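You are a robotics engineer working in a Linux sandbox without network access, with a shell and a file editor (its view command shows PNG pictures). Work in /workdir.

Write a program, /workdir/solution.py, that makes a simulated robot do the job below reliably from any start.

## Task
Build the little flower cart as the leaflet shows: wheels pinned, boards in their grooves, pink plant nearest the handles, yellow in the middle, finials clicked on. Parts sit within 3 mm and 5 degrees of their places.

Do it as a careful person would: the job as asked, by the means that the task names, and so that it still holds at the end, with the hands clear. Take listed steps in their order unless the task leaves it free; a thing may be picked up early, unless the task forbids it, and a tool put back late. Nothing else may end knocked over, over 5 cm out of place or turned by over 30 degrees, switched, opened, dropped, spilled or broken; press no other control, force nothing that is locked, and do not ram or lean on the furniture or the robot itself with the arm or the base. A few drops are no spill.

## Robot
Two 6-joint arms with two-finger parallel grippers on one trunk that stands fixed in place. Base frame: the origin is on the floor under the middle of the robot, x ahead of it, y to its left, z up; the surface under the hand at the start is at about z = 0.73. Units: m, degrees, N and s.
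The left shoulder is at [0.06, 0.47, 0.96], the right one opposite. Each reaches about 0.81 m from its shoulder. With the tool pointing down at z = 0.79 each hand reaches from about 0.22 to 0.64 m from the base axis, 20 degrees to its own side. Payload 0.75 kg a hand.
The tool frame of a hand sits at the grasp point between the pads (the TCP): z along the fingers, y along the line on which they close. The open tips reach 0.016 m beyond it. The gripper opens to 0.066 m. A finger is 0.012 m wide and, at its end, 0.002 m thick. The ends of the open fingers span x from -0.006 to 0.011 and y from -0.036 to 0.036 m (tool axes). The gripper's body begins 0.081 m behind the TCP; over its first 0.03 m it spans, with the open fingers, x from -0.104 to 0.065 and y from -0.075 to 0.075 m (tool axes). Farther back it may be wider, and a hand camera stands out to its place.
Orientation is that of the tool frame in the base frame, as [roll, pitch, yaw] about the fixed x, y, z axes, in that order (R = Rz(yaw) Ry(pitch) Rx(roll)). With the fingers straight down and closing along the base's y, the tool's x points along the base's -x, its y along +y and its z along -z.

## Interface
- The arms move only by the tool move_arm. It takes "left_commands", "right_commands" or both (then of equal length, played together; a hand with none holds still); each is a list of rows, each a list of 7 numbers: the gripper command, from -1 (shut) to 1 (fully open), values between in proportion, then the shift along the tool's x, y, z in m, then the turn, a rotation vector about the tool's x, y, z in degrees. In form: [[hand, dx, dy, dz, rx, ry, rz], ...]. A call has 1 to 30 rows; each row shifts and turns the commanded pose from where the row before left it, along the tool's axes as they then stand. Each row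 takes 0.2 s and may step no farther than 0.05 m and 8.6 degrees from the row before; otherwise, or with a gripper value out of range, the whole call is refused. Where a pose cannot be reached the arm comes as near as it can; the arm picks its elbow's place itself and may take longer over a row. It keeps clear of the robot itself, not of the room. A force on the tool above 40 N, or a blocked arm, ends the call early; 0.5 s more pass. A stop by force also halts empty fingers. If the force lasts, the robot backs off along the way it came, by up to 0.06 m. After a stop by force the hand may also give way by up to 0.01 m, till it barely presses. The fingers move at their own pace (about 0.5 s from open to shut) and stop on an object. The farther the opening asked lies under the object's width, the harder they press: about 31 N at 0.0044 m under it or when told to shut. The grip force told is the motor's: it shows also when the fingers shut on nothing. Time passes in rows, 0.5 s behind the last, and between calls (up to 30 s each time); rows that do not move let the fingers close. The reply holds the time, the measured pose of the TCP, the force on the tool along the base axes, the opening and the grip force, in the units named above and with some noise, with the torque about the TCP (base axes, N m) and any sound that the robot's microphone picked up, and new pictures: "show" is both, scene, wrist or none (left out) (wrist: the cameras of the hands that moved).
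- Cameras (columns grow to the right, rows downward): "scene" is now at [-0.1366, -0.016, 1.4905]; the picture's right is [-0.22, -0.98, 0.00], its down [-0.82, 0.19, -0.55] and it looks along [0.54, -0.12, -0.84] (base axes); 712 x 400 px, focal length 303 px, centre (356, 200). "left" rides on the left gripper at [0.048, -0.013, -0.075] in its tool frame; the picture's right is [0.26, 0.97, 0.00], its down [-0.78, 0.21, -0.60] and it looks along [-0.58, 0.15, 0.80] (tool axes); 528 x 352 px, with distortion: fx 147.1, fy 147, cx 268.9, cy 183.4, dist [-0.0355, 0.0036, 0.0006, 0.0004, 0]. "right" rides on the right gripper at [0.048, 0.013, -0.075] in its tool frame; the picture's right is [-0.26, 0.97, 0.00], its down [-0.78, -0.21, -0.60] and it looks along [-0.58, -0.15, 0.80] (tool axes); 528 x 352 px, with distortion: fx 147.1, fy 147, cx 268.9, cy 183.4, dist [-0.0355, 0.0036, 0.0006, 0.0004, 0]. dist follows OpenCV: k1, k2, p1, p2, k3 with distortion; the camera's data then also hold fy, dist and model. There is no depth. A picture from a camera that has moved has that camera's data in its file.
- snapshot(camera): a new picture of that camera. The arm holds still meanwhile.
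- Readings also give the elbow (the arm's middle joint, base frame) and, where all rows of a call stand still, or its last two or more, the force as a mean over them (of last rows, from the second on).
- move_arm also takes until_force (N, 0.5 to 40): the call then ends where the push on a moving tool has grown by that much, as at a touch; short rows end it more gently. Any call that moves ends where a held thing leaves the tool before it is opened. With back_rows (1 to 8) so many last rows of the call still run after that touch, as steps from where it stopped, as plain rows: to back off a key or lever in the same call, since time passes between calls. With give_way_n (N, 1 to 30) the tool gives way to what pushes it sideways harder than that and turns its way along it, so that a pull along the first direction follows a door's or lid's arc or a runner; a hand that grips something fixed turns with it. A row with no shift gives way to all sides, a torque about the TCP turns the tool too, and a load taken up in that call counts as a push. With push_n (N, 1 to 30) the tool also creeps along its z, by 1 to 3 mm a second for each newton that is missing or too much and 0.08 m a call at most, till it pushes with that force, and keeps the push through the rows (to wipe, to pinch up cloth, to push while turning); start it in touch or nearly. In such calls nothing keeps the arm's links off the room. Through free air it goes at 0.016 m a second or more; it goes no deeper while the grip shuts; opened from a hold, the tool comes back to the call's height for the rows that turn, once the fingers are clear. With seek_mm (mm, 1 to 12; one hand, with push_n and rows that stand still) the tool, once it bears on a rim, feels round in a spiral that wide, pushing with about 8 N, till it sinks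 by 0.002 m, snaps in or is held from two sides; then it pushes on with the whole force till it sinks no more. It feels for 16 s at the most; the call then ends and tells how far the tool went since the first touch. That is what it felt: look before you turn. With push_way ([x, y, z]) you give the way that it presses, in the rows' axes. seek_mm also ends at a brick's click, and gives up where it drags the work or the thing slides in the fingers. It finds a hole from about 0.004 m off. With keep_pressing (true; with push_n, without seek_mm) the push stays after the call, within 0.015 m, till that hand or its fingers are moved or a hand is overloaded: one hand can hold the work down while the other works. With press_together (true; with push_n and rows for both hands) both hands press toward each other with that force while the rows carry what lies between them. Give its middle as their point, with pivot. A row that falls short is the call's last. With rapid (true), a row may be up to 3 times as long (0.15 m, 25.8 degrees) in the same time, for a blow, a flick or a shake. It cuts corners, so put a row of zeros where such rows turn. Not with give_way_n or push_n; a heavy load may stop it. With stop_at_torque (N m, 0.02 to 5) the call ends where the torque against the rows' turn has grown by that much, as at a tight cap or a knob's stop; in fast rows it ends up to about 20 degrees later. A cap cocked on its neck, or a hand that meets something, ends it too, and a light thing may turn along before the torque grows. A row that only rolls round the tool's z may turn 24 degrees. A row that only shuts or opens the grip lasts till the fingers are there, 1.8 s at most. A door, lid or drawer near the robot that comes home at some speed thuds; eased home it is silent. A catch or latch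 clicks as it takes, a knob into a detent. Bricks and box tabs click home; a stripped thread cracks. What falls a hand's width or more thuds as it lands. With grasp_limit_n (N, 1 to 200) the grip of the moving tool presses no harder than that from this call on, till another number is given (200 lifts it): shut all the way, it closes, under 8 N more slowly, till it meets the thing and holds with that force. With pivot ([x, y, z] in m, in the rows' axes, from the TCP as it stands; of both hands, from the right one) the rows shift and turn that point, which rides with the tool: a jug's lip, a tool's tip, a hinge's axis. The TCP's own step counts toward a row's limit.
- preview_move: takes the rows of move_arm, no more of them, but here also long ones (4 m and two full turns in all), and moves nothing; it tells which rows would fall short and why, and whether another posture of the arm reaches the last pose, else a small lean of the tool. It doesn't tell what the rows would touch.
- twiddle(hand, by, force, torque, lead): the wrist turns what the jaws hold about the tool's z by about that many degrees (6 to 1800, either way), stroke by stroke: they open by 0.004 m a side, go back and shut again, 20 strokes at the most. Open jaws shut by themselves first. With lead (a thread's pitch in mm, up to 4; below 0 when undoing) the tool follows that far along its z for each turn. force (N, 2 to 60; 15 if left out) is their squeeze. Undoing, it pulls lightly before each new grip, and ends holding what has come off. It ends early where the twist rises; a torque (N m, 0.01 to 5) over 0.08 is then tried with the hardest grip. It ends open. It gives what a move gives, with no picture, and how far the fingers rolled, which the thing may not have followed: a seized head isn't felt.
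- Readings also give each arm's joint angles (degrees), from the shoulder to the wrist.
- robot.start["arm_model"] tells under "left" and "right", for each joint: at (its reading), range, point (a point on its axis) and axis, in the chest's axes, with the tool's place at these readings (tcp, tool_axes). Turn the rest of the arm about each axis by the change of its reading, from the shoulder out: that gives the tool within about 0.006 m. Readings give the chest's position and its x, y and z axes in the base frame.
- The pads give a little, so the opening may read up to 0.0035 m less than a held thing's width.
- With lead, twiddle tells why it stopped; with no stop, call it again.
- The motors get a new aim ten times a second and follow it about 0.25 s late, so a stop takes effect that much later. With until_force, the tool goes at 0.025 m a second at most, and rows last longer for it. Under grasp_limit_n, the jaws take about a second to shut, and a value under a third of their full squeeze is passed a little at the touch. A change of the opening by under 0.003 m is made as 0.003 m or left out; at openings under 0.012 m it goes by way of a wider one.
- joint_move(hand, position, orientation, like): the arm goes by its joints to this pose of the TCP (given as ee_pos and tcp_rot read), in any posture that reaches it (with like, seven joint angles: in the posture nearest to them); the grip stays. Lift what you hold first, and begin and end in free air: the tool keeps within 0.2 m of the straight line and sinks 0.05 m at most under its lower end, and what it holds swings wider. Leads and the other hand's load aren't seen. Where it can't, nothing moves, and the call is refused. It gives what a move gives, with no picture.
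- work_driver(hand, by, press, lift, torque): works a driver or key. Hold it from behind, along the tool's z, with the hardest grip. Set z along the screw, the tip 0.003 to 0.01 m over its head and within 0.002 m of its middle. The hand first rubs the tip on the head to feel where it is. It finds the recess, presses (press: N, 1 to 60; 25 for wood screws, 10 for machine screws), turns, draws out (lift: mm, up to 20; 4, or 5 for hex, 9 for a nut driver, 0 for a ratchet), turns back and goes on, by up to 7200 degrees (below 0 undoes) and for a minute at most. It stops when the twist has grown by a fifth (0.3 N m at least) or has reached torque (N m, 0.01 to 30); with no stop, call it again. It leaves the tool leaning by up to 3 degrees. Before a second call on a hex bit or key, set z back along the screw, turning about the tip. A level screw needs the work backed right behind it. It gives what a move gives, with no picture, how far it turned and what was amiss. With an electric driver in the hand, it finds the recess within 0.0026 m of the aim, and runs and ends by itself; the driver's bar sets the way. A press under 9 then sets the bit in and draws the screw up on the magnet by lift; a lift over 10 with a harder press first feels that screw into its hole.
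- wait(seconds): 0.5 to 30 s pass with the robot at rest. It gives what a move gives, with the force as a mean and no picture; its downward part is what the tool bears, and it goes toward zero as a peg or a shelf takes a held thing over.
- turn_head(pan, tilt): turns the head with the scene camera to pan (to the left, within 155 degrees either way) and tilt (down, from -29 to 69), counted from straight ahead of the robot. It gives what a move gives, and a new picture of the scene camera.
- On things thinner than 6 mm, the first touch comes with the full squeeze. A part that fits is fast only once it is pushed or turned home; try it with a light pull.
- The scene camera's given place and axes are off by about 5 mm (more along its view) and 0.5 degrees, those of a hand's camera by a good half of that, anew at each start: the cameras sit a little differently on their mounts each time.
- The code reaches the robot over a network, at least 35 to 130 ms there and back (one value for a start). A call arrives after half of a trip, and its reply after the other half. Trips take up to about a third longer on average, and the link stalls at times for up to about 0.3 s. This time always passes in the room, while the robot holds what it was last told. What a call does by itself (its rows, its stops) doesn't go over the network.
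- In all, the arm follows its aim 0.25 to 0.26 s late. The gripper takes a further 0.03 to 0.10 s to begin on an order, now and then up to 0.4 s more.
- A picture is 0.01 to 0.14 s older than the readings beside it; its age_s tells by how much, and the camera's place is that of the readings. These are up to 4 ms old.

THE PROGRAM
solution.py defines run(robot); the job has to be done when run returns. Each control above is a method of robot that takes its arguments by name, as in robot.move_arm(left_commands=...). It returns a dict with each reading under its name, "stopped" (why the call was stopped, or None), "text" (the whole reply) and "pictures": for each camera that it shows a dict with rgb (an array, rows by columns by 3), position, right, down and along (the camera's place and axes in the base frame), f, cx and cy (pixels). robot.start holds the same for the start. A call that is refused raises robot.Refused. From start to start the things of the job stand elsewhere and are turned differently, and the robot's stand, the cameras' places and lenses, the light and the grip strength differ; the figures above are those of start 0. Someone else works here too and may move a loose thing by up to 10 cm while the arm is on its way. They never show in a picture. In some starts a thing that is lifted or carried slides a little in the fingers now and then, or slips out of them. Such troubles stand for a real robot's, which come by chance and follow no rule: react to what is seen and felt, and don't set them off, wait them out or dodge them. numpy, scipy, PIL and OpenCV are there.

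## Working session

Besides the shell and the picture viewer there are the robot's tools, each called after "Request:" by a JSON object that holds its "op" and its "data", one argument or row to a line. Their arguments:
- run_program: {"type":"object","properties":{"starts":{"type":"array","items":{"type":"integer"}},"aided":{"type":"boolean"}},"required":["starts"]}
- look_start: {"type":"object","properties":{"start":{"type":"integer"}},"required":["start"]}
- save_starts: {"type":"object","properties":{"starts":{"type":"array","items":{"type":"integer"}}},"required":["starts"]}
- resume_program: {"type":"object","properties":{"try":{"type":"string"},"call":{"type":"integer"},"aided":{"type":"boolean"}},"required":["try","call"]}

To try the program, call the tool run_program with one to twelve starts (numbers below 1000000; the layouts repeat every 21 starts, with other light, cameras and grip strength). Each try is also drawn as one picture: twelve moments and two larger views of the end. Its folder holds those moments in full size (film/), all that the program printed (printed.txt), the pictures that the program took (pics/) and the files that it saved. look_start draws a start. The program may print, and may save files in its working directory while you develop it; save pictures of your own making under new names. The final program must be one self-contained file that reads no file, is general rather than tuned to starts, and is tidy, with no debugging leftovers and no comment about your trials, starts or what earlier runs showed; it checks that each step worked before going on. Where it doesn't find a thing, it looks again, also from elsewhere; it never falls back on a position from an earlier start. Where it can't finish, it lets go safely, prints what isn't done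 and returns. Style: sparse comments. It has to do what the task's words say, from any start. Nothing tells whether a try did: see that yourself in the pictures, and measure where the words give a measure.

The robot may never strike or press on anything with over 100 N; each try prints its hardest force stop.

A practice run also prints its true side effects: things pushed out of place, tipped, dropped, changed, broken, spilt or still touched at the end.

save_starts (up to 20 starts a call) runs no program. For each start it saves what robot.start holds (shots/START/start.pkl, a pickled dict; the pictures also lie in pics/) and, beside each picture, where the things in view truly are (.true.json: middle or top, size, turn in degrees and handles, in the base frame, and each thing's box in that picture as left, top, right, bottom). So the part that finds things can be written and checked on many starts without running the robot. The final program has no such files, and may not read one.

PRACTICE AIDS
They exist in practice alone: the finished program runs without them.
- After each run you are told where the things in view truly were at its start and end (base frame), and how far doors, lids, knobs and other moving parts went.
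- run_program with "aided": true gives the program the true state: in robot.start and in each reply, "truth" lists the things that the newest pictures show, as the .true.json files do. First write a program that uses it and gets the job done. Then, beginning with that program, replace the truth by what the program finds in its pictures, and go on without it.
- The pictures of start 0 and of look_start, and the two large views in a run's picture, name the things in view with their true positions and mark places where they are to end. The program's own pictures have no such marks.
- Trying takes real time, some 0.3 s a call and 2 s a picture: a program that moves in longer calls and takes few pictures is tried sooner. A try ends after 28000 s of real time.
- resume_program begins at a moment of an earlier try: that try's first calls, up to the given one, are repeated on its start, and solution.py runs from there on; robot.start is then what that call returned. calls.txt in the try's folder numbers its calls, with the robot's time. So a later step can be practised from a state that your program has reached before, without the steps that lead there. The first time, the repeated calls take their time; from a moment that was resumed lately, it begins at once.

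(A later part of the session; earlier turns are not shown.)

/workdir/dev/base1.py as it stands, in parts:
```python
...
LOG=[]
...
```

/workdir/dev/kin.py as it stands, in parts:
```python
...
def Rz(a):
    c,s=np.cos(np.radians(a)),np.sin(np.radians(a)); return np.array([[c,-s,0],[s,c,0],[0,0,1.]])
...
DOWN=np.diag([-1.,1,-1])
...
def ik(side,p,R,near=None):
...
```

```bash
cd /workdir; cat dev/25_edges.py dev/kin.py dev/base1.py dev/shapes0.py
```

```text
# ---------------------------------------------------------------- model edges against picture edges

class Edges:
    """Visible edge points of the wanted bodies, with the step in colour expected across each."""

    def __init__(self, view, cam, bodies, wanted, hidden=None, spacing=3.0):
        eye, back = cam[:3, 3], inv(cam)
        parts = []
        for i in wanted:
            shape, T = bodies[i]
            far = max(np.linalg.norm(put(T, shape.centre) - eye), 0.08)
            step = 2.0 ** (round(2 * np.log2(spacing * far / view.f[0])) / 2)
            p, t = shape.outline(put(inv(T), eye), step)
            parts.append((np.full(len(p), i), np.arange(len(p)), np.full(len(p), step), p, put(back @ T, p),
                          t @ (back @ T)[:3, :3].T))
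        body, index, step, local, p, t = (np.concatenate(x) for x in zip(*parts))
        uv = view.project(p)
        run = (view.project(p + t * 1e-4) - uv) * step[:, None] / 1e-4
        keep = view.shows(p) & (np.linalg.norm(run, axis=1) > 0.3)
        if hidden is not None:
            keep &= view.sample(hidden, uv) < 0.5
        body, index, step, local, p, uv, run = (x[keep] for x in (body, index, step, local, p, uv, run))
        normal, far = unit(run) @ [[0, 1], [-1, 0]], np.linalg.norm(p, axis=1)

        def look(k, side):
            return cast(bodies, eye, view.rays(uv[k] + side * normal[k]) @ cam[:3, :3].T)

        (ta, ca, na, wa), (tb, cb, nb, wb) = look(slice(None), -0.06), look(slice(None), 0.06)
        slack = 0.001 + far * 0.012
        on = ((wa == body) & (abs(ta - far) < slack)) | ((wb == body) & (abs(tb - far) < slack))
        jump = abs(ta - tb) > 0.004
        k = np.flatnonzero(on & (np.minimum(ta, tb) > far - slack) & ((ca != cb) | jump | ((na * nb).sum(1) < 0.75)))
        (_, ca2, na2, _), (_, cb2, nb2, _) = look(k, -1.7), look(k, 1.7)
        ca, cb, na, nb = ca[k], cb[k], na[k], nb[k]
        self.clean = (ca == ca2) & (cb == cb2) & ((na * na2).sum(1) > 0.45) & ((nb * nb2).sum(1) > 0.45)
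        na, nb = np.where(self.clean[:, None], na2, na), np.where(self.clean[:, None], nb2, nb)
        self.body, self.index, self.step, self.local = body[k], index[k], step[k], local[k]
        self.uv, self.normal, self.colours = uv[k], normal[k], np.c_[ca, cb]
        self.length = np.minimum(np.linalg.norm(run[k], axis=1) / 3, 1)
        a, b = (np.log(COLOURS[c] * (0.68 + 0.32 * n[:, 2:]) + 25) for c, n in ((ca, na), (cb, nb)))
        light = (b - a).mean(1, keepdims=True)
        hue = b - a - light
        self.either = ((np.linalg.norm(hue, axis=1) < 0.12) & (abs(light[:, 0]) < 0.2)) | (ca * cb == UNKNOWN)
        self.way = np.where(self.either[:, None], unit(np.ones(3)), unit(hue + 0.3 * light))
        coloured = (ca * cb == UNKNOWN) & (np.linalg.norm(hue, axis=1) > 0.25)
        self.way[coloured], self.either[coloured] = unit(hue[coloured]), False
        self.expected = np.maximum(((b - a) * self.way).sum(1), 0.2)
        self.contact = ~jump[k] & (ca == cb) & ((na * nb).sum(1) < 0.5) & ((ta[k] + tb[k]) / 2 < far[k])

    def __len__(self):
        return len(self.uv)

    def response(self, view, steps):
        """How much the picture looks like the expected edge at these steps along each normal, from 0 to 1."""
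        at = self.uv[:, None] + self.normal[:, None] * steps[:, None]
        n = self.normal[:, None]
        change = view.sample(view.log, at + n) - view.sample(view.log, at - n)
        score = (change * self.way[:, None]).sum(-1)
        score = np.where(self.either[:, None], abs(score), score)
        return score / (abs(score) + 0.35 * self.expected[:, None])

    def match(self, view, reach, count=3):
        """Up to count candidate offsets (px along the normal) for each point, and their strengths."""
        steps = np.arange(-2 * reach - 1, 2 * reach + 2) / 2
        s = self.response(view, steps)
        peak = np.where((s[:, 1:-1] >= s[:, :-2]) & (s[:, 1:-1] > s[:, 2:]), s[:, 1:-1], 0)
        best = np.argsort(-peak, 1)[:, :count]
        strength, where = np.take_along_axis(peak, best, 1), steps[1:-1][best]
        fine = where[..., None] + np.arange(-5, 6) / 2
        raw = view.sample(view.linear, self.uv[:, None, None] + self.normal[:, None, None] * fine[..., None])
        slope = ((raw[:, :, 4:] - raw[:, :, :-4]) * (raw[:, :, 8:9] - raw[:, :, 2:3])).sum(-1)
        j = slope[..., 1:-1].argmax(-1)[..., None]
        a, b, c = (np.take_along_axis(slope, j + i, -1)[..., 0] for i in range(3))
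        sub = np.clip(0.5 * (a - c) / np.minimum(a - 2 * b + c, -1e-12), -1, 1)
        return where + (j[..., 0] - 2 + sub) / 2, np.where(strength > 0.3, strength, 0)


class Fit:
    """Nudges a camera and some bodies until their edges lie on the picture's.

    The unknowns are six numbers for the camera and six for each wanted body, with prior covariance `spread`.
    """

    def __init__(self, view, cam, bodies, wanted, spread, hidden=None, spacing=3.0):
        self.view, self.cam, self.bodies, self.wanted = view, cam, bodies, list(wanted)
        self.spread, self.hidden, self.spacing = spread + 1e-12 * np.eye(len(spread)), hidden, spacing
        self.firm = np.linalg.inv(self.spread)
        self.y, self.after = np.zeros(len(spread)), self.spread
        self.trace()

    def placed(self, y):
        bodies = list(self.bodies)
        for n, i in enumerate(self.wanted):
            bodies[i] = bodies[i][0], nudged(bodies[i][1], y[6 * n + 6:6 * n + 12])
        return nudged(self.cam, y[:6]), bodies

    def trace(self):
        cam, bodies = self.placed(self.y)
        self.edges = Edges(self.view, cam, bodies, self.wanted, self.hidden, self.spacing)

    def pixels(self, y):
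        """Where the edge points fall for y, and how they move with it."""
        (cam, bodies), e = self.placed(y), self.edges
        world, J = np.zeros((len(e), 3)), np.zeros((len(e), 2, len(y)))
        for i in self.wanted:
            world[e.body == i] = put(bodies[i][1], e.local[e.body == i])
        p = put(inv(cam), world)
        uv = self.view.project(p)
        D = np.stack([self.view.project(p + 1e-5 * axis) - uv for axis in cam[:3, :3]], -1) / 1e-5
        J[..., :3], J[..., 3:6] = -D, -cross((world - cam[:3, 3])[:, None], D)
        for n, i in enumerate(self.wanted):
            k = e.body == i
            J[k, :, 6 * n + 6:6 * n + 9] = D[k]
            J[k, :, 6 * n + 9:6 * n + 12] = cross((world[k] - bodies[i][1][:3, 3])[:, None], D[k])
        return uv, J

    def weights(self):
        e = self.edges
        return e.length * np.where(e.clean, 1, 0.3) * np.where(e.either, 0.5, 1)

    def refine(self, y, reach, scales):
        """Robust least squares on the picture edges within reach (px); returns y and its score."""
        e, weight = self.edges, self.weights()
        e.uv = self.pixels(y)[0]
        found, strength = e.match(self.view, reach)
        rows = np.arange(len(e))
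        for scale in scales:
            uv, J = self.pixels(y)
            J = (J * e.normal[..., None]).sum(1)
            miss = found - ((uv - e.uv) * e.normal).sum(1)[:, None]
            like = strength ** 2 / (1 + (miss / scale) ** 2) ** 2
            best = like.argmax(1)
            self.miss, self.like = miss[rows, best], like[rows, best]
            w = weight * self.like / max(scale, 0.6) ** 2
            for i in self.wanted:
                w[e.body == i] /= 1 + weight[e.body == i].sum() / 150
            self.after = np.linalg.inv(self.firm + (J.T * w) @ J)
            y = y + self.after @ (J.T @ (w * self.miss) - self.firm @ y)
        return y, (weight * self.like).sum() - 0.5 * y @ self.firm @ y

    def guesses(self, count, tries):
        """A few well separated values of y that suit the picture, by an annealed random search."""
        rng, e = np.random.default_rng(1), self.edges
        weight = self.weights()
        k = rng.choice(len(e), min(len(e), 220), replace=False, p=weight / weight.sum())
        uv, J = self.pixels(self.y)
        root = np.linalg.cholesky(self.spread)
        _, size, modes = np.linalg.svd((J[k] @ root).reshape(-1, len(root)) / np.sqrt(len(k)), full_matrices=False)
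        size, root = size[size > 0.5], root @ modes[size > 0.5].T
        if not len(size) or size[0] < 1.2:
            return []
        move, base = (J[k] @ root).reshape(-1, len(size)), uv[k] - J[k] @ self.y
        probe = (e.normal[k][:, :, None] * e.way[k][:, None]).reshape(-1, 6).astype(np.float32)
        z = rng.normal(size=(int(tries * min(1, size[0] / 8)), len(size))) * 1.25
        for blur in (3.0, 2.0, 1.5, 1.0):
            at = base + (z @ move.T).reshape(len(z), -1, 2)
            s = sum((self.view.sample(g, at) * probe[:, 3 * i:3 * i + 3]).sum(-1)
                    for i, g in enumerate(self.view.slopes(blur)))
            s = np.where(e.either[k], abs(s), s)
            score = (s / (abs(s) + 0.35 * e.expected[k])).mean(1) - 0.004 * (z * z).sum(1)
            kept = []
            for i in np.argsort(-score)[:300]:
                if len(kept) < 8 * blur and all(np.linalg.norm((z[i] - j) * size) > 1.2 * blur for j in kept):
                    kept.append(z[i])
            z = np.repeat(kept, 30, 0)
            z[np.arange(len(z)) % 30 > 0] += rng.normal(size=(29 * len(kept), len(size))) * np.minimum(
                0.5 * blur / size, 0.7)
        return [root @ z for z in kept[:count]]

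    def run(self, search=True, tries=2500):
        if len(self.edges) > 5:
            starts = [self.y] + (self.guesses(4, tries) if search else [])
            self.y = max((self.refine(self.refine(y, 5, (3, 2, 1.5))[0], 2, (1, 0.8)) for y in starts),
                         key=lambda r: r[1])[0]
            self.trace()
        self.match, self.seen = dict.fromkeys(self.wanted, 0.0), dict.fromkeys(self.wanted, 0.0)
        if len(self.edges) > 5:
            self.y, self.score = self.refine(self.y, 3, (1.2, 0.8, 0.6, 0.5))
            weight = self.weights()
            for i in self.wanted:
                k = self.edges.body == i
                self.seen[i] = weight[k].sum()
                self.match[i] = weight[k] @ ((self.like[k] > 0.04) & (abs(self.miss[k]) < 0.8)) / (self.seen[i] + 1e-6)
        return self
import numpy as np
from scipy.spatial.transform import Rotation as Rot
def rpy(r): return Rot.from_euler('xyz', r, degrees=True).as_matrix()
def Rz(a):
    c,s=np.cos(np.radians(a)),np.sin(np.radians(a)); return np.array([[c,-s,0],[s,c,0],[0,0,1.]])
def Ry(a):
    c,s=np.cos(np.radians(a)),np.sin(np.radians(a)); return np.array([[c,0,s],[0,1.,0],[-s,0,c]])
def Rx(a):
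    c,s=np.cos(np.radians(a)),np.sin(np.radians(a)); return np.array([[1.,0,0],[0,c,-s],[0,s,c]])
DOWN=np.diag([-1.,1,-1])
L1=np.hypot(0.3,0.06); A1=np.degrees(np.arctan2(0.06,0.3)); L2=0.3; L3=0.1997
LO=np.array([-175,-104,2,-175,-105,-175.]); HI=np.array([175,70,178,175,126,175.])
def sh(side): return np.array([0.06,0.47 if side=='left' else -0.47,0.96])
def fk(side,q,full=False):
    s=-1 if side=='left' else 1
    R=Rz(s*q[0]); p=sh(side)
    e=p+R@Ry(q[1]+A1)@np.array([0,0,L1])
    R=R@Ry(q[1]+q[2]-90); w=e+R[:,0]*L2
    R=R@Rx(s*q[3])@Ry(q[4])@Rx(s*q[5])@Ry(90)
    t=w+R[:,2]*L3
    return (t,R,e,w) if full else (t,R)
def ik(side,p,R,near=None):
    s=-1 if side=='left' else 1
    w=p-R[:,2]*L3-sh(side); r=np.hypot(w[0],w[1]); d=np.hypot(r,w[2])
    if d>L1+L2-1e-4: return None
    q0=np.degrees(np.arctan2(w[1],w[0]))
    a=np.degrees(np.arccos(np.clip((L1**2+d*d-L2**2)/(2*L1*d),-1,1))); b=np.degrees(np.arccos(np.clip((L1**2+L2**2-d*d)/(2*L1*L2),-1,1)))
    up=np.degrees(np.arctan2(r,w[2]))-a
    q1=up-A1; q2=180-b+A1
    M=(Rz(q0)@Ry(q1+q2-90)).T@R@Ry(-90)
    out=[]
    for sg in (1,-1):
        q4=sg*np.degrees(np.arccos(np.clip(M[0,0],-1,1)))
        q3=np.degrees(np.arctan2(sg*M[1,0],-sg*M[2,0])); q5=np.degrees(np.arctan2(sg*M[0,1],sg*M[0,2]))
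        q=np.array([s*q0,q1,q2,s*q3,q4,s*q5])
        if (q>=LO).all() and (q<=HI).all(): out.append(q)
    if not out: return None
    if near is None: near=np.array([0,0,90,0,60,0])
    return min(out,key=lambda q:np.abs(q-near)[3:].sum())
def q6(r,side): return np.delete(np.array(r[side+'_joint angles']),2)
import pickle, time
LOG=[]
CAMP={'left':np.array([0.048,-0.013,-0.075]),'right':np.array([0.048,0.013,-0.075])}
def unit(v): v=np.array(v,float); return v/np.linalg.norm(v)
def frame(z,xhint):
    z=unit(z); y=unit(np.cross(z,xhint)); return np.c_[np.cross(y,z),y,z]
class Arm:
    def __init__(s, robot, side):
        s.robot=robot; s.side=side; r=robot.start
        s.p=np.array(r[side+'_ee_pos']); s.R=rpy(r[side+'_tcp_rot']); s.g=1.0; s.last=r; s.q=q6(r,side)
    def row(s,p,R):
        o=[s.g,*(s.R.T@(p-s.p)),*Rot.from_matrix(s.R.T@R).as_rotvec(degrees=True)]; s.p=np.array(p,float); s.R=R
        return [float(x) for x in o]
    def send(s,rows,quiet=False,**kw):
        for i in range(0,len(rows),30):
            r=s.robot.move_arm(**{s.side+'_commands':rows[i:i+30]},**kw)
        s.last=r; s.q=q6(r,s.side)
        e=np.array(r[s.side+'_ee_pos'])-s.p
        er=Rot.from_matrix(rpy(r[s.side+'_tcp_rot'])@s.R.T).as_rotvec(degrees=True)
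        if not quiet: print(s.side,'cmd',s.p.round(4),'err',(e*1000).round(1),er.round(1),'F',r[s.side+'_ft_force'],'J',s.q,r['stopped'])
        LOG.append(('move',s.side,s.p.copy(),s.R.copy(),r))
        return r
    def go(s,p,R,step=0.04,turn=7.0,**kw):
        p=np.array(p,float); p0,R0=s.p,s.R
        rv=Rot.from_matrix(R0.T@R).as_rotvec()
        n=int(max(1,np.ceil(np.linalg.norm(p-p0)/step),np.ceil(np.degrees(np.linalg.norm(rv))/turn)))
        return s.send([s.row(p0+(p-p0)*t,R0@Rot.from_rotvec(rv*t).as_matrix()) for t in np.arange(1,n+1)/n],**kw)
    def goq(s,q,**kw):
        q0=ik(s.side,s.p,s.R,s.q); n=1
        while True:
            P=[fk(s.side,q0+(q-q0)*t) for t in np.arange(n+1)/n]
            if all(np.linalg.norm(a[0]-b[0])<0.04 and Rot.from_matrix(a[1].T@b[1]).magnitude()<np.radians(8) for a,b in zip(P,P[1:])) and np.abs(q-q0).max()/n<8: break
            n+=1
        return s.send([s.row(*a) for a in P[1:]],**kw)
    def snap(s):
        r=s.robot.snapshot(camera=s.side); LOG.append(('snap',s.side,s.last,r)); return r
    def view(s,target,dist,az,tilt,roll=0,lift=0.0,off=0.02):
        z=np.array([np.sin(np.radians(tilt))*np.cos(np.radians(az)),np.sin(np.radians(tilt))*np.sin(np.radians(az)),-np.cos(np.radians(tilt))])
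        R=Rz(az)@Ry(-tilt)@DOWN@Rz(roll)
        p=np.array(target)-z*dist-R[:,0]*off
        q=ik(s.side,p,R,s.q)
        if q is None: print('unreachable',target,az,tilt); return
        if lift:
            for pp,RR in ((s.p,s.R),(p,R)):
                for l in (lift,lift*0.7,lift*0.4,0):
                    qq=ik(s.side,pp+[0,0,l],RR,s.q)
                    if qq is not None: break
                s.goq(qq,quiet=True)
        s.goq(q); s.snap()
P0=dict(dl=120,dw=50,dz0=50,dz=56,tl=81,tw=30,tz=62,hx=53,hr=17.5,sx=110,sh=10,sz=80,sr=5.5,sr2=6.5,px=86.5,py=38.5,px1=97.5,py1=49.5,lx=82,ly=34,gx=93.5,gy=45.5,pz=94,
 fx0=87,fx1=93,fz=94.1,ax=40,az=37,ar=5,al=92,ac=2,pin=80,pr=2.7,hy=38,hz=53,hrad=4,hl=160,lgx=-100,lgy=38,lgh=5,bx=6,by0=40,by1=48,bz=30,ppx=40,ppy=30,pph=4,
 brl=97.5,brw=65,brh=18,slw=3.7,sll=87,sls=39,bl=86,bw=3,bz1=44,bsz=19,bsh=2,bsl=78,tsl=30,
 wrl=90,wrw=50,wrh=27,wx=-45,wy=30,pnx=15,pox=65,wz=52,wR=37,wr=29,wt=4,hubr=10,hubl=11,bore=5.5,hub2r=13,hub2l=5,spr=2,wa0=0,wa1=0,
 por=5,pot=3,posh=134,poz=6,potip=2,potl=3,pnr=6,pnz=43.5,
 cl=121,crw=8,crz=49,crz0=33,chx=110,chr=3.5,cw=55,cez=12,cs0=38,cn=11,cth=2,csl=121,cvz=5,
 pb=16,pt=21,pin_r=20.5,prim=23,prz=38,ph=48,fr=9,fsr=6.5,fc=3)
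def chassis(P):
    g=type('g',(),P)
    holes=[cone(DARK,(x,0,g.dz),(x,0,g.tz),g.hr) for x in (-g.hx,0,g.hx)]
    for h in holes: h.colour=WOOD
    S=[box(WHITE,(-g.dl,g.dl),(-g.dw,g.dw),(g.dz0,g.dz)),box(WOOD,(-g.tl,g.tl),(-g.tw,g.tw),(g.dz,g.tz),cuts=holes),
       box(WHITE,(g.fx0,g.fx1),(-g.py,g.py),(g.dz,g.fz))]
    marks=[]; pinholes=[]; S.append(box(WHITE,(g.ax-g.bx,g.ax+g.bx),(-g.by1,g.by1),(g.bz,g.dz0)))
    for s in (-1,1):
        S.append(box(WHITE,(s*g.sx-g.sh,s*g.sx+g.sh),(-g.shy,g.shy),(g.dz,g.sz),cuts=[cone(DARK,(s*g.sx,0,g.dz),(s*g.sx,0,g.sz-1.3),g.sr),cone(WHITE,(s*g.sx,0,g.sz-1.3),(s*g.sx,0,g.sz),g.sr,g.sr2,edges=False)]))
        for t in (-1,1):
            m=lambda xs,ys,c,**k: box(c,np.multiply(xs,s),np.multiply(ys,t),(g.dz,g.pz),**k)
            S.append(m((g.lx,g.px1),(g.ly,g.py1),WHITE,cuts=[m((g.lx,g.px),(g.py,g.gy),DARK),m((g.px,g.gx),(g.ly,g.py),DARK)]))
        S.append(cone(WOOD,(-g.hl,s*g.hy,g.hz),(-g.dl+5,s*g.hy,g.hz),g.hrad))
        S.append(box(WHITE,(g.lgx-g.lgh,g.lgx+g.lgh),(s*g.lgy-g.lgh,s*g.lgy+g.lgh),(0,g.dz0)))
        S.append(box(WHITE,(g.ppx-g.pph,g.ppx+g.pph),(s*g.ppy-g.ppw,s*g.ppy+g.ppw),(0,g.bz)))
        S.append(cone(WOOD,(g.ax,s*(g.al-g.ac),g.az),(g.ax,s*g.al,g.az),g.ar,g.ar-g.ac*0.75))
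        pinholes.append(cone(DARK,(g.ax,s*g.pin,g.az-9),(g.ax,s*g.pin,g.az+9),g.pr,edges=False))
        a=np.arange(12)*np.pi/6; marks.append(np.c_[g.ax+g.pr*np.cos(a),s*g.pin+g.pr*np.sin(a),g.az+np.sqrt(g.ar**2-(g.pr*np.cos(a))**2)])
    S.append(cone(WOOD,(g.ax,-g.al+g.ac,g.az),(g.ax,g.al-g.ac,g.az),g.ar,cuts=pinholes))
    return Shape(S,marks)
def boardrack(P):
    g=type('g',(),P)
    S=[box(WOOD,(-g.brl,g.brl),(-g.brw,g.brw),(0,g.brh),cuts=[box(DARK,(-l,l),(y-g.slw,y+g.slw),(6,g.brh),edges=False) for l,y in ((g.sll,-50),(g.sll,0),(g.sls,50))])]
    for l,sl,y in ((86,g.bsl,-50),(86,g.bsl,0),(38,g.tsl,50)):
        S+= [box(SAGE,(-l,l),(y-g.bw,y+g.bw),(6,g.bz1)),box(WHITE,(-sl,sl),(y-g.bw-.1,y+g.bw+.1),(6+g.bsz-g.bsh,6+g.bsz+g.bsh))]
    return Shape(S)
def wheel(g,T,a0=0):
    bore=cone(DARK,(0,0,-g.hubl),(0,0,g.hubl),g.bore); bore.colour=DARK
    inner=cone(RED,(0,0,-g.wt),(0,0,g.wt),g.wr)
    S=[cone(RED,(0,0,-g.wt),(0,0,g.wt),g.wR,cuts=[inner]),cone(RED,(0,0,0),(0,0,g.hubl),g.hub2r,g.hubr,cuts=[bore]),cone(RED,(0,0,0),(0,0,-g.hubl),g.hub2r,g.hubr,cuts=[bore])]
    for k in range(10):
        u=rz(a0+36*k)[:,0]; S.append(cone(RED,u*g.hubr,u*(g.wr+1),g.spr))
    for s in S+[bore,inner]: s.T=T@s.T
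    return S
def wheelrack(P):
    g=type('g',(),P)
    S=[box(WOOD,(-g.wrl,g.wrl),(-g.wrw,g.wrw),(0,g.wrh))]
    for y,a in ((-g.wy,g.wa0),(g.wy,g.wa1)):
        S+=wheel(g,pose(np.array([g.wx,y,g.wz])*MM,rx(90)),a)
        S+=[cone(WOOD,(g.pox,y,g.poz),(g.pox,y,g.poz+g.posh),g.por),cone(WOOD,(g.pox,y,g.poz+g.posh),(g.pox,y,160-g.potl),g.pot),cone(WOOD,(g.pox,y,160-g.potl),(g.pox,y,160),g.pot,g.potip),
            cone(BRASS,(g.pnx,y,g.wrh),(g.pnx,y,g.pnz),g.pnr)]
    return Shape(S)
def canopy(P):
    g=type('g',(),P)
    S=[box(WHITE,(-g.cl,g.cl),(-g.crw,g.crw),(g.crz0,g.crz),cuts=[cone(DARK,(s*g.chx,0,g.crz0),(s*g.chx,0,g.crz),g.chr) for s in (-1,1)])]
    n=int(g.cn); w=2*g.csl/n
    for s in (-1,1):
        T=pose(np.array([0,0,g.cs0])*MM,rz(90-90*s)@rx(-np.arctan2(g.cs0-g.cez,g.cw)/DEG)); L=np.hypot(g.cw,g.cs0-g.cez)
        for k in range(n):
            c=GREEN if k%2==0 else WHITE
            S.append(box(c,(-g.csl+k*w,-g.csl+k*w+w),(0,L),(-g.cth,0),T))
            S.append(box(c,(-g.csl+k*w,-g.csl+k*w+w),(s*g.cw,s*(g.cw-2)),(g.cvz,g.cez),edges=False))
    return Shape(S)
def pot(P,c):
    g=type('g',(),P)
    return Shape([cone(CLAY,(0,0,0),(0,0,g.prz),g.pb,g.pt),cone(CLAY,(0,0,g.prz),(0,0,g.ph),g.prim,cuts=[cone(DARK,(0,0,g.ph-3),(0,0,g.ph),g.pin_r)]),ball(c,(0,0,54),17.5,edges=False)])
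def finial(P):
    g=type('g',(),P)
    return Shape([ball(RED,(0,0,g.fc),g.fr),cone(RED,(0,0,-12),(0,0,0),g.fsr)])
def planar(x,y,yaw): return pose((x,y,TABLE),rz(yaw))
def build(P): return [chassis(P),boardrack(P),wheelrack(P),canopy(P),pot(P,PINK),pot(P,YELLOW),pot(P,PURPLE),finial(P),finial(P)]
def poses0():
    return [planar(0.443,0.021,89)@pose((0.02,0,0)),planar(0.473,0.312,-87),planar(0.584,-0.27,-88),planar(0.625,0.213,-93),planar(0.468,-0.198,0),planar(0.321,-0.331,0),planar(0.361,-0.244,0),
      pose((0.597,0.479,0.7385),rz(-61+180)@ry(81)),pose((0.607,0.045,0.7385),rz(159+180)@ry(81))]
```

```bash
cd /workdir; ls start0/pics pics runs; cat start0/pics/000_scene.json; ls shots/0 shots/0/pics; cat shots/0/pics/*scene*.true.json | head -80; head -50 layouts.txt
```

```text
pics:
a.png
b.png
m0.png

runs:
002_start1
003_start0
004_start0
005_start0
006_start0
007_start1
008_start2
009_start2
010_start2

start0/pics:
000_left.json
000_left.png
000_right.json
000_right.png
000_scene.json
000_scene.png
{"position": [-0.1366, -0.016, 1.4905], "right": [-0.2214, -0.9752, 0.0], "down": [-0.8153, 0.1851, -0.5486], "along": [0.535, -0.1215, -0.8361], "f": 303.0, "cx": 356.0, "cy": 200.0, "age_s": 0.089}shots/0:
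pics
start.pkl

shots/0/pics:
000_left.json
000_left.png
000_left.true.json
000_right.json
000_right.png
000_right.true.json
000_scene.json
000_scene.png
000_scene.true.json
{"time_s": 0.0, "things": [{"name": "cart chassis", "centre": [0.443, 0.021, 0.777], "size": [0.28, 0.184, 0.094], "yaw": 89.0, "tilt": 0, "foot_top_z": [0.73, 0.824], "box": [250, 148, 350, 206]}, {"name": "side board", "centre": [0.423, 0.309, 0.755], "size": [0.172, 0.006, 0.038], "yaw": -87.0, "tilt": 0, "foot_top_z": [0.736, 0.774], "box": [168, 191, 235, 212]}, {"name": "side board", "centre": [0.473, 0.312, 0.755], "size": [0.172, 0.006, 0.038], "yaw": -87.0, "tilt": 0, "foot_top_z": [0.736, 0.774], "box": [169, 178, 234, 198]}, {"name": "tail board", "centre": [0.522, 0.315, 0.755], "size": [0.076, 0.006, 0.038], "yaw": -87.0, "tilt": 0, "foot_top_z": [0.736, 0.774], "box": [186, 169, 216, 181]}, {"name": "cart wheel", "centre": [0.552, -0.227, 0.782], "size": [0.074, 0.074, 0.022], "yaw": -88.0, "tilt": 90, "foot_top_z": [0.739, 0.824], "box": [361, 124, 383, 142]}, {"name": "canopy pole", "centre": [0.557, -0.336, 0.813], "size": [0.01, 0.01, 0.154], "yaw": -88.0, "tilt": 0, "foot_top_z": [0.736, 0.89], "box": [402, 100, 410, 134]}, {"name": "cart wheel", "centre": [0.612, -0.224, 0.782], "size": [0.074, 0.074, 0.022], "yaw": -88.0, "tilt": 90, "foot_top_z": [0.739, 0.824], "box": [356, 112, 378, 129]}, {"name": "canopy pole", "centre": [0.617, -0.334, 0.813], "size": [0.01, 0.01, 0.154], "yaw": -88.0, "tilt": 0, "foot_top_z": [0.736, 0.89], "box": [397, 99, 402, 122]}, {"name": "striped canopy", "centre": [0.625, 0.213, 0.754], "size": [0.242, 0.11, 0.049], "yaw": -93.0, "tilt": 0, "foot_top_z": [0.73, 0.779], "box": [194, 136, 270, 168]}, {"name": "pink potted plant", "centre": [0.468, -0.198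, 0.766], "size": [0.046, 0.046, 0.072], "yaw": -85.0, "tilt": 0, "foot_top_z": [0.73, 0.802], "box": [363, 148, 378, 169]}, {"name": "yellow potted plant", "centre": [0.321, -0.331, 0.766], "size": [0.046, 0.046, 0.072], "yaw": -66.0, "tilt": 0, "foot_top_z": [0.73, 0.802], "box": [419, 177, 436, 198]}, {"name": "purple potted plant", "centre": [0.361, -0.244, 0.766], "size": [0.046, 0.046, 0.072], "yaw": 62.0, "tilt": 0, "foot_top_z": [0.73, 0.802], "box": [386, 172, 402, 193]}, {"name": "ball finial", "centre": [0.597, 0.479, 0.739], "size": [0.018, 0.018, 0.024], "yaw": -61.0, "tilt": 81, "foot_top_z": [0.728, 0.75], "box": [147, 167, 157, 173]}, {"name": "ball finial", "centre": [0.607, 0.045, 0.739], "size": [0.018, 0.018, 0.024], "yaw": 159.0, "tilt": 81, "foot_top_z": [0.728, 0.75], "box": [286, 141, 292, 149]}, {"name": "board rack", "centre": [0.473, 0.312, 0.739], "size": [0.195, 0.13, 0.018], "yaw": -87.0, "tilt": 0, "foot_top_z": [0.73, 0.748], "box": [168, 167, 241, 219]}, {"name": "wheel rack", "centre": [0.584, -0.27, 0.743], "size": [0.18, 0.1, 0.027], "yaw": -88.0, "tilt": 0, "foot_top_z": [0.73, 0.757], "box": [352, 116, 412, 152]}]}== 0 [0.3378, 0.1016, 0.9869] [0.3356, -0.249, 1.0252] [-12.8, 56.7] [-0.1366 -0.016   1.4905] 303.0 147.1 [-0.0003, 0.0, 0.96]
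   ball finial [0.597, 0.479, 0.739] [0.018, 0.018, 0.024] -61.0 81 {}
   ball finial [0.607, 0.045, 0.739] [0.018, 0.018, 0.024] 159.0 81 {}
   board rack [0.473, 0.312, 0.739] [0.195, 0.13, 0.018] -87.0 0 {}
   canopy pole [0.557, -0.336, 0.813] [0.01, 0.01, 0.154] -88.0 0 {}
   canopy pole [0.617, -0.334, 0.813] [0.01, 0.01, 0.154] -88.0 0 {}
   cart chassis [0.443, 0.021, 0.777] [0.28, 0.184, 0.094] 89.0 0 {}
   cart wheel [0.552, -0.227, 0.782] [0.074, 0.074, 0.022] -88.0 90 {}
   cart wheel [0.612, -0.224, 0.782] [0.074, 0.074, 0.022] -88.0 90 {}
   pink potted plant [0.468, -0.198, 0.766] [0.046, 0.046, 0.072] -85.0 0 {}
   purple potted plant [0.361, -0.244, 0.766] [0.046, 0.046, 0.072] 62.0 0 {}
   side board [0.423, 0.309, 0.755] [0.172, 0.006, 0.038] -87.0 0 {}
   side board [0.473, 0.312, 0.755] [0.172, 0.006, 0.038] -87.0 0 {}
   striped canopy [0.625, 0.213, 0.754] [0.242, 0.11, 0.049] -93.0 0 {}
   tail board [0.522, 0.315, 0.755] [0.076, 0.006, 0.038] -87.0 0 {}
   wheel rack [0.584, -0.27, 0.743] [0.18, 0.1, 0.027] -88.0 0 {}
   yellow potted plant [0.321, -0.331, 0.766] [0.046, 0.046, 0.072] -66.0 0 {}
== 1 [0.2772, 0.0816, 1.0755] [0.3086, -0.1713, 1.0828] [17.5, 61.5] [-0.1434  0.0201  1.4847] 252.8 147.1 [0.0001, -0.0002, 0.9602]
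   ball finial [0.388, 0.384, 0.739] [0.018, 0.018, 0.024] 123.0 81 {}
   canopy pole [0.565, -0.308, 0.813] [0.01, 0.01, 0.154] -112.0 0 {}
   canopy pole [0.62, -0.331, 0.813] [0.01, 0.01, 0.154] -112.0 0 {}
   cart chassis [0.512, 0.028, 0.777] [0.28, 0.184, 0.094] -90.0 0 {}
   cart wheel [0.606, -0.206, 0.782] [0.074, 0.074, 0.022] -112.0 90 {}
   cart wheel [0.662, -0.229, 0.782] [0.074, 0.074, 0.022] -112.0 90 {}
   pink potted plant [0.362, -0.104, 0.766] [0.046, 0.046, 0.072] 44.0 0 {}
   purple potted plant [0.324, -0.193, 0.766] [0.046, 0.046, 0.072] -1.0 0 {}
   side board [0.473, 0.294, 0.755] [0.172, 0.006, 0.038] -88.0 0 {}
   side board [0.523, 0.296, 0.755] [0.172, 0.006, 0.038] -88.0 0 {}
   striped canopy [0.67, 0.185, 0.754] [0.242, 0.11, 0.049] -90.0 0 {}
   tail board [0.573, 0.298, 0.755] [0.076, 0.006, 0.038] -88.0 0 {}
   yellow potted plant [0.32, -0.336, 0.766] [0.046, 0.046, 0.072] 90.0 0 {}
== 2 [0.2791, 0.0733, 1.0594] [0.3235, -0.1408, 1.0372] [17.5, 61.2] [-0.1432  0.0202  1.485 ] 240.7 147.1 [-0.0, 0.0, 0.9597]
   board rack [0.425, 0.353, 0.739] [0.195, 0.13, 0.018] -99.0 0 {}
   canopy pole [0.572, -0.358, 0.813] [0.01, 0.01, 0.154] -86.0 0 {}
   canopy pole [0.631, -0.354, 0.813] [0.01, 0.01, 0.154] -86.0 0 {}
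   cart chassis [0.48, 0.059, 0.777] [0.28, 0.184, 0.094] -83.0 0 {}
   cart wheel [0.564, -0.249, 0.782] [0.074, 0.074, 0.022] -86.0 90 {}
   cart wheel [0.624, -0.245, 0.782] [0.074, 0.074, 0.022] -86.0 90 {}
   pink potted plant [0.411, -0.171, 0.766] [0.046, 0.046, 0.072] 176.0 0 {}
   purple potted plant [0.228, -0.233, 0.766] [0.046, 0.046, 0.072] -97.0 0 {}
   side board [0.376, 0.36, 0.755] [0.172, 0.006, 0.038] -99.0 0 {}
   side board [0.425, 0.353, 0.755] [0.172, 0.006, 0.038] -99.0 0 {}
   striped canopy [0.67, 0.185, 0.754] [0.242, 0.11, 0.049] -90.0 0 {}
   tail board [0.475, 0.346, 0.755] [0.076, 0.006, 0.038] -99.0 0 {}
   wheel rack [0.597, -0.292, 0.743] [0.18, 0.1, 0.027] -86.0 0 {}
   yellow potted plant [0.44, -0.373, 0.766] [0.046, 0.046, 0.072] 97.0 0 {}
== 3 [0.2727, 0.095, 1.0548] [0.3786, -0.174, 0.9877] [3.4, 51.0] [-0.1289  0.0047  1.498 ] 330.7 147.1 [-0.0001, 0.0001, 0.9598]
   ball finial [0.506, 0.491, 0.739] [0.018, 0.018, 0.024] 143.0 81 {}
   ball finial [0.523, -0.013, 0.739] [0.018, 0.018, 0.024] 106.0 81 {}
   canopy pole [0.618, -0.177, 0.813] [0.01, 0.01, 0.154] -91.0 0 {}
```

View /workdir/start0/pics/000_scene.png

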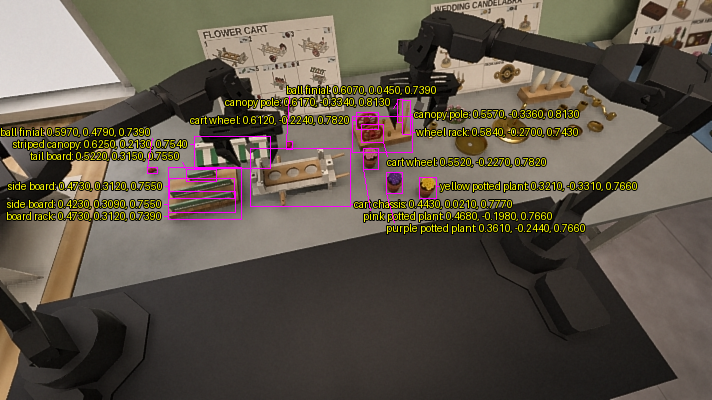

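```bash
cd /workdir; cat dev/kin.py dev/base1.py > solution.py; cat >> solution.py <<'EOF'
def jm(robot,side,p,R):
    q=ik(side,np.array(p,float),R)
    if q is None: print('no ik',p); return
    r=robot.joint_move(hand=side,position=[float(x) for x in p],orientation=[float(x) for x in Rot.from_matrix(R).as_euler('xyz',degrees=True)],like=[float(x) for x in np.insert(q,2,0)])
    LOG.append(('move',side,np.array(p),R,r)); return r
def run(robot):
    LOG.append(('start',robot.start))
    for side,s in (('left',1),('right',-1)): jm(robot,side,(0.3,s*0.55,1.05),DOWN)
    for pan,tilt in ((0,42),(14,48)):
        LOG.append(('head',robot.turn_head(pan=pan,tilt=tilt)))
    for side,s in (('left',1),('right',-1)):
        for p,R in (((0.42,s*0.28,0.97),Rz(-s*25)@DOWN),((0.36,s*0.08,0.97),Rz(-s*70)@DOWN)):
            r=jm(robot,side,p,R)
            LOG.append(('snap',side,r,robot.snapshot(camera=side)))
        jm(robot,side,(0.3,s*0.55,1.05),DOWN)
    pickle.dump(LOG,open('log.pkl','wb'))
EOF
```

```text
(no output)
```

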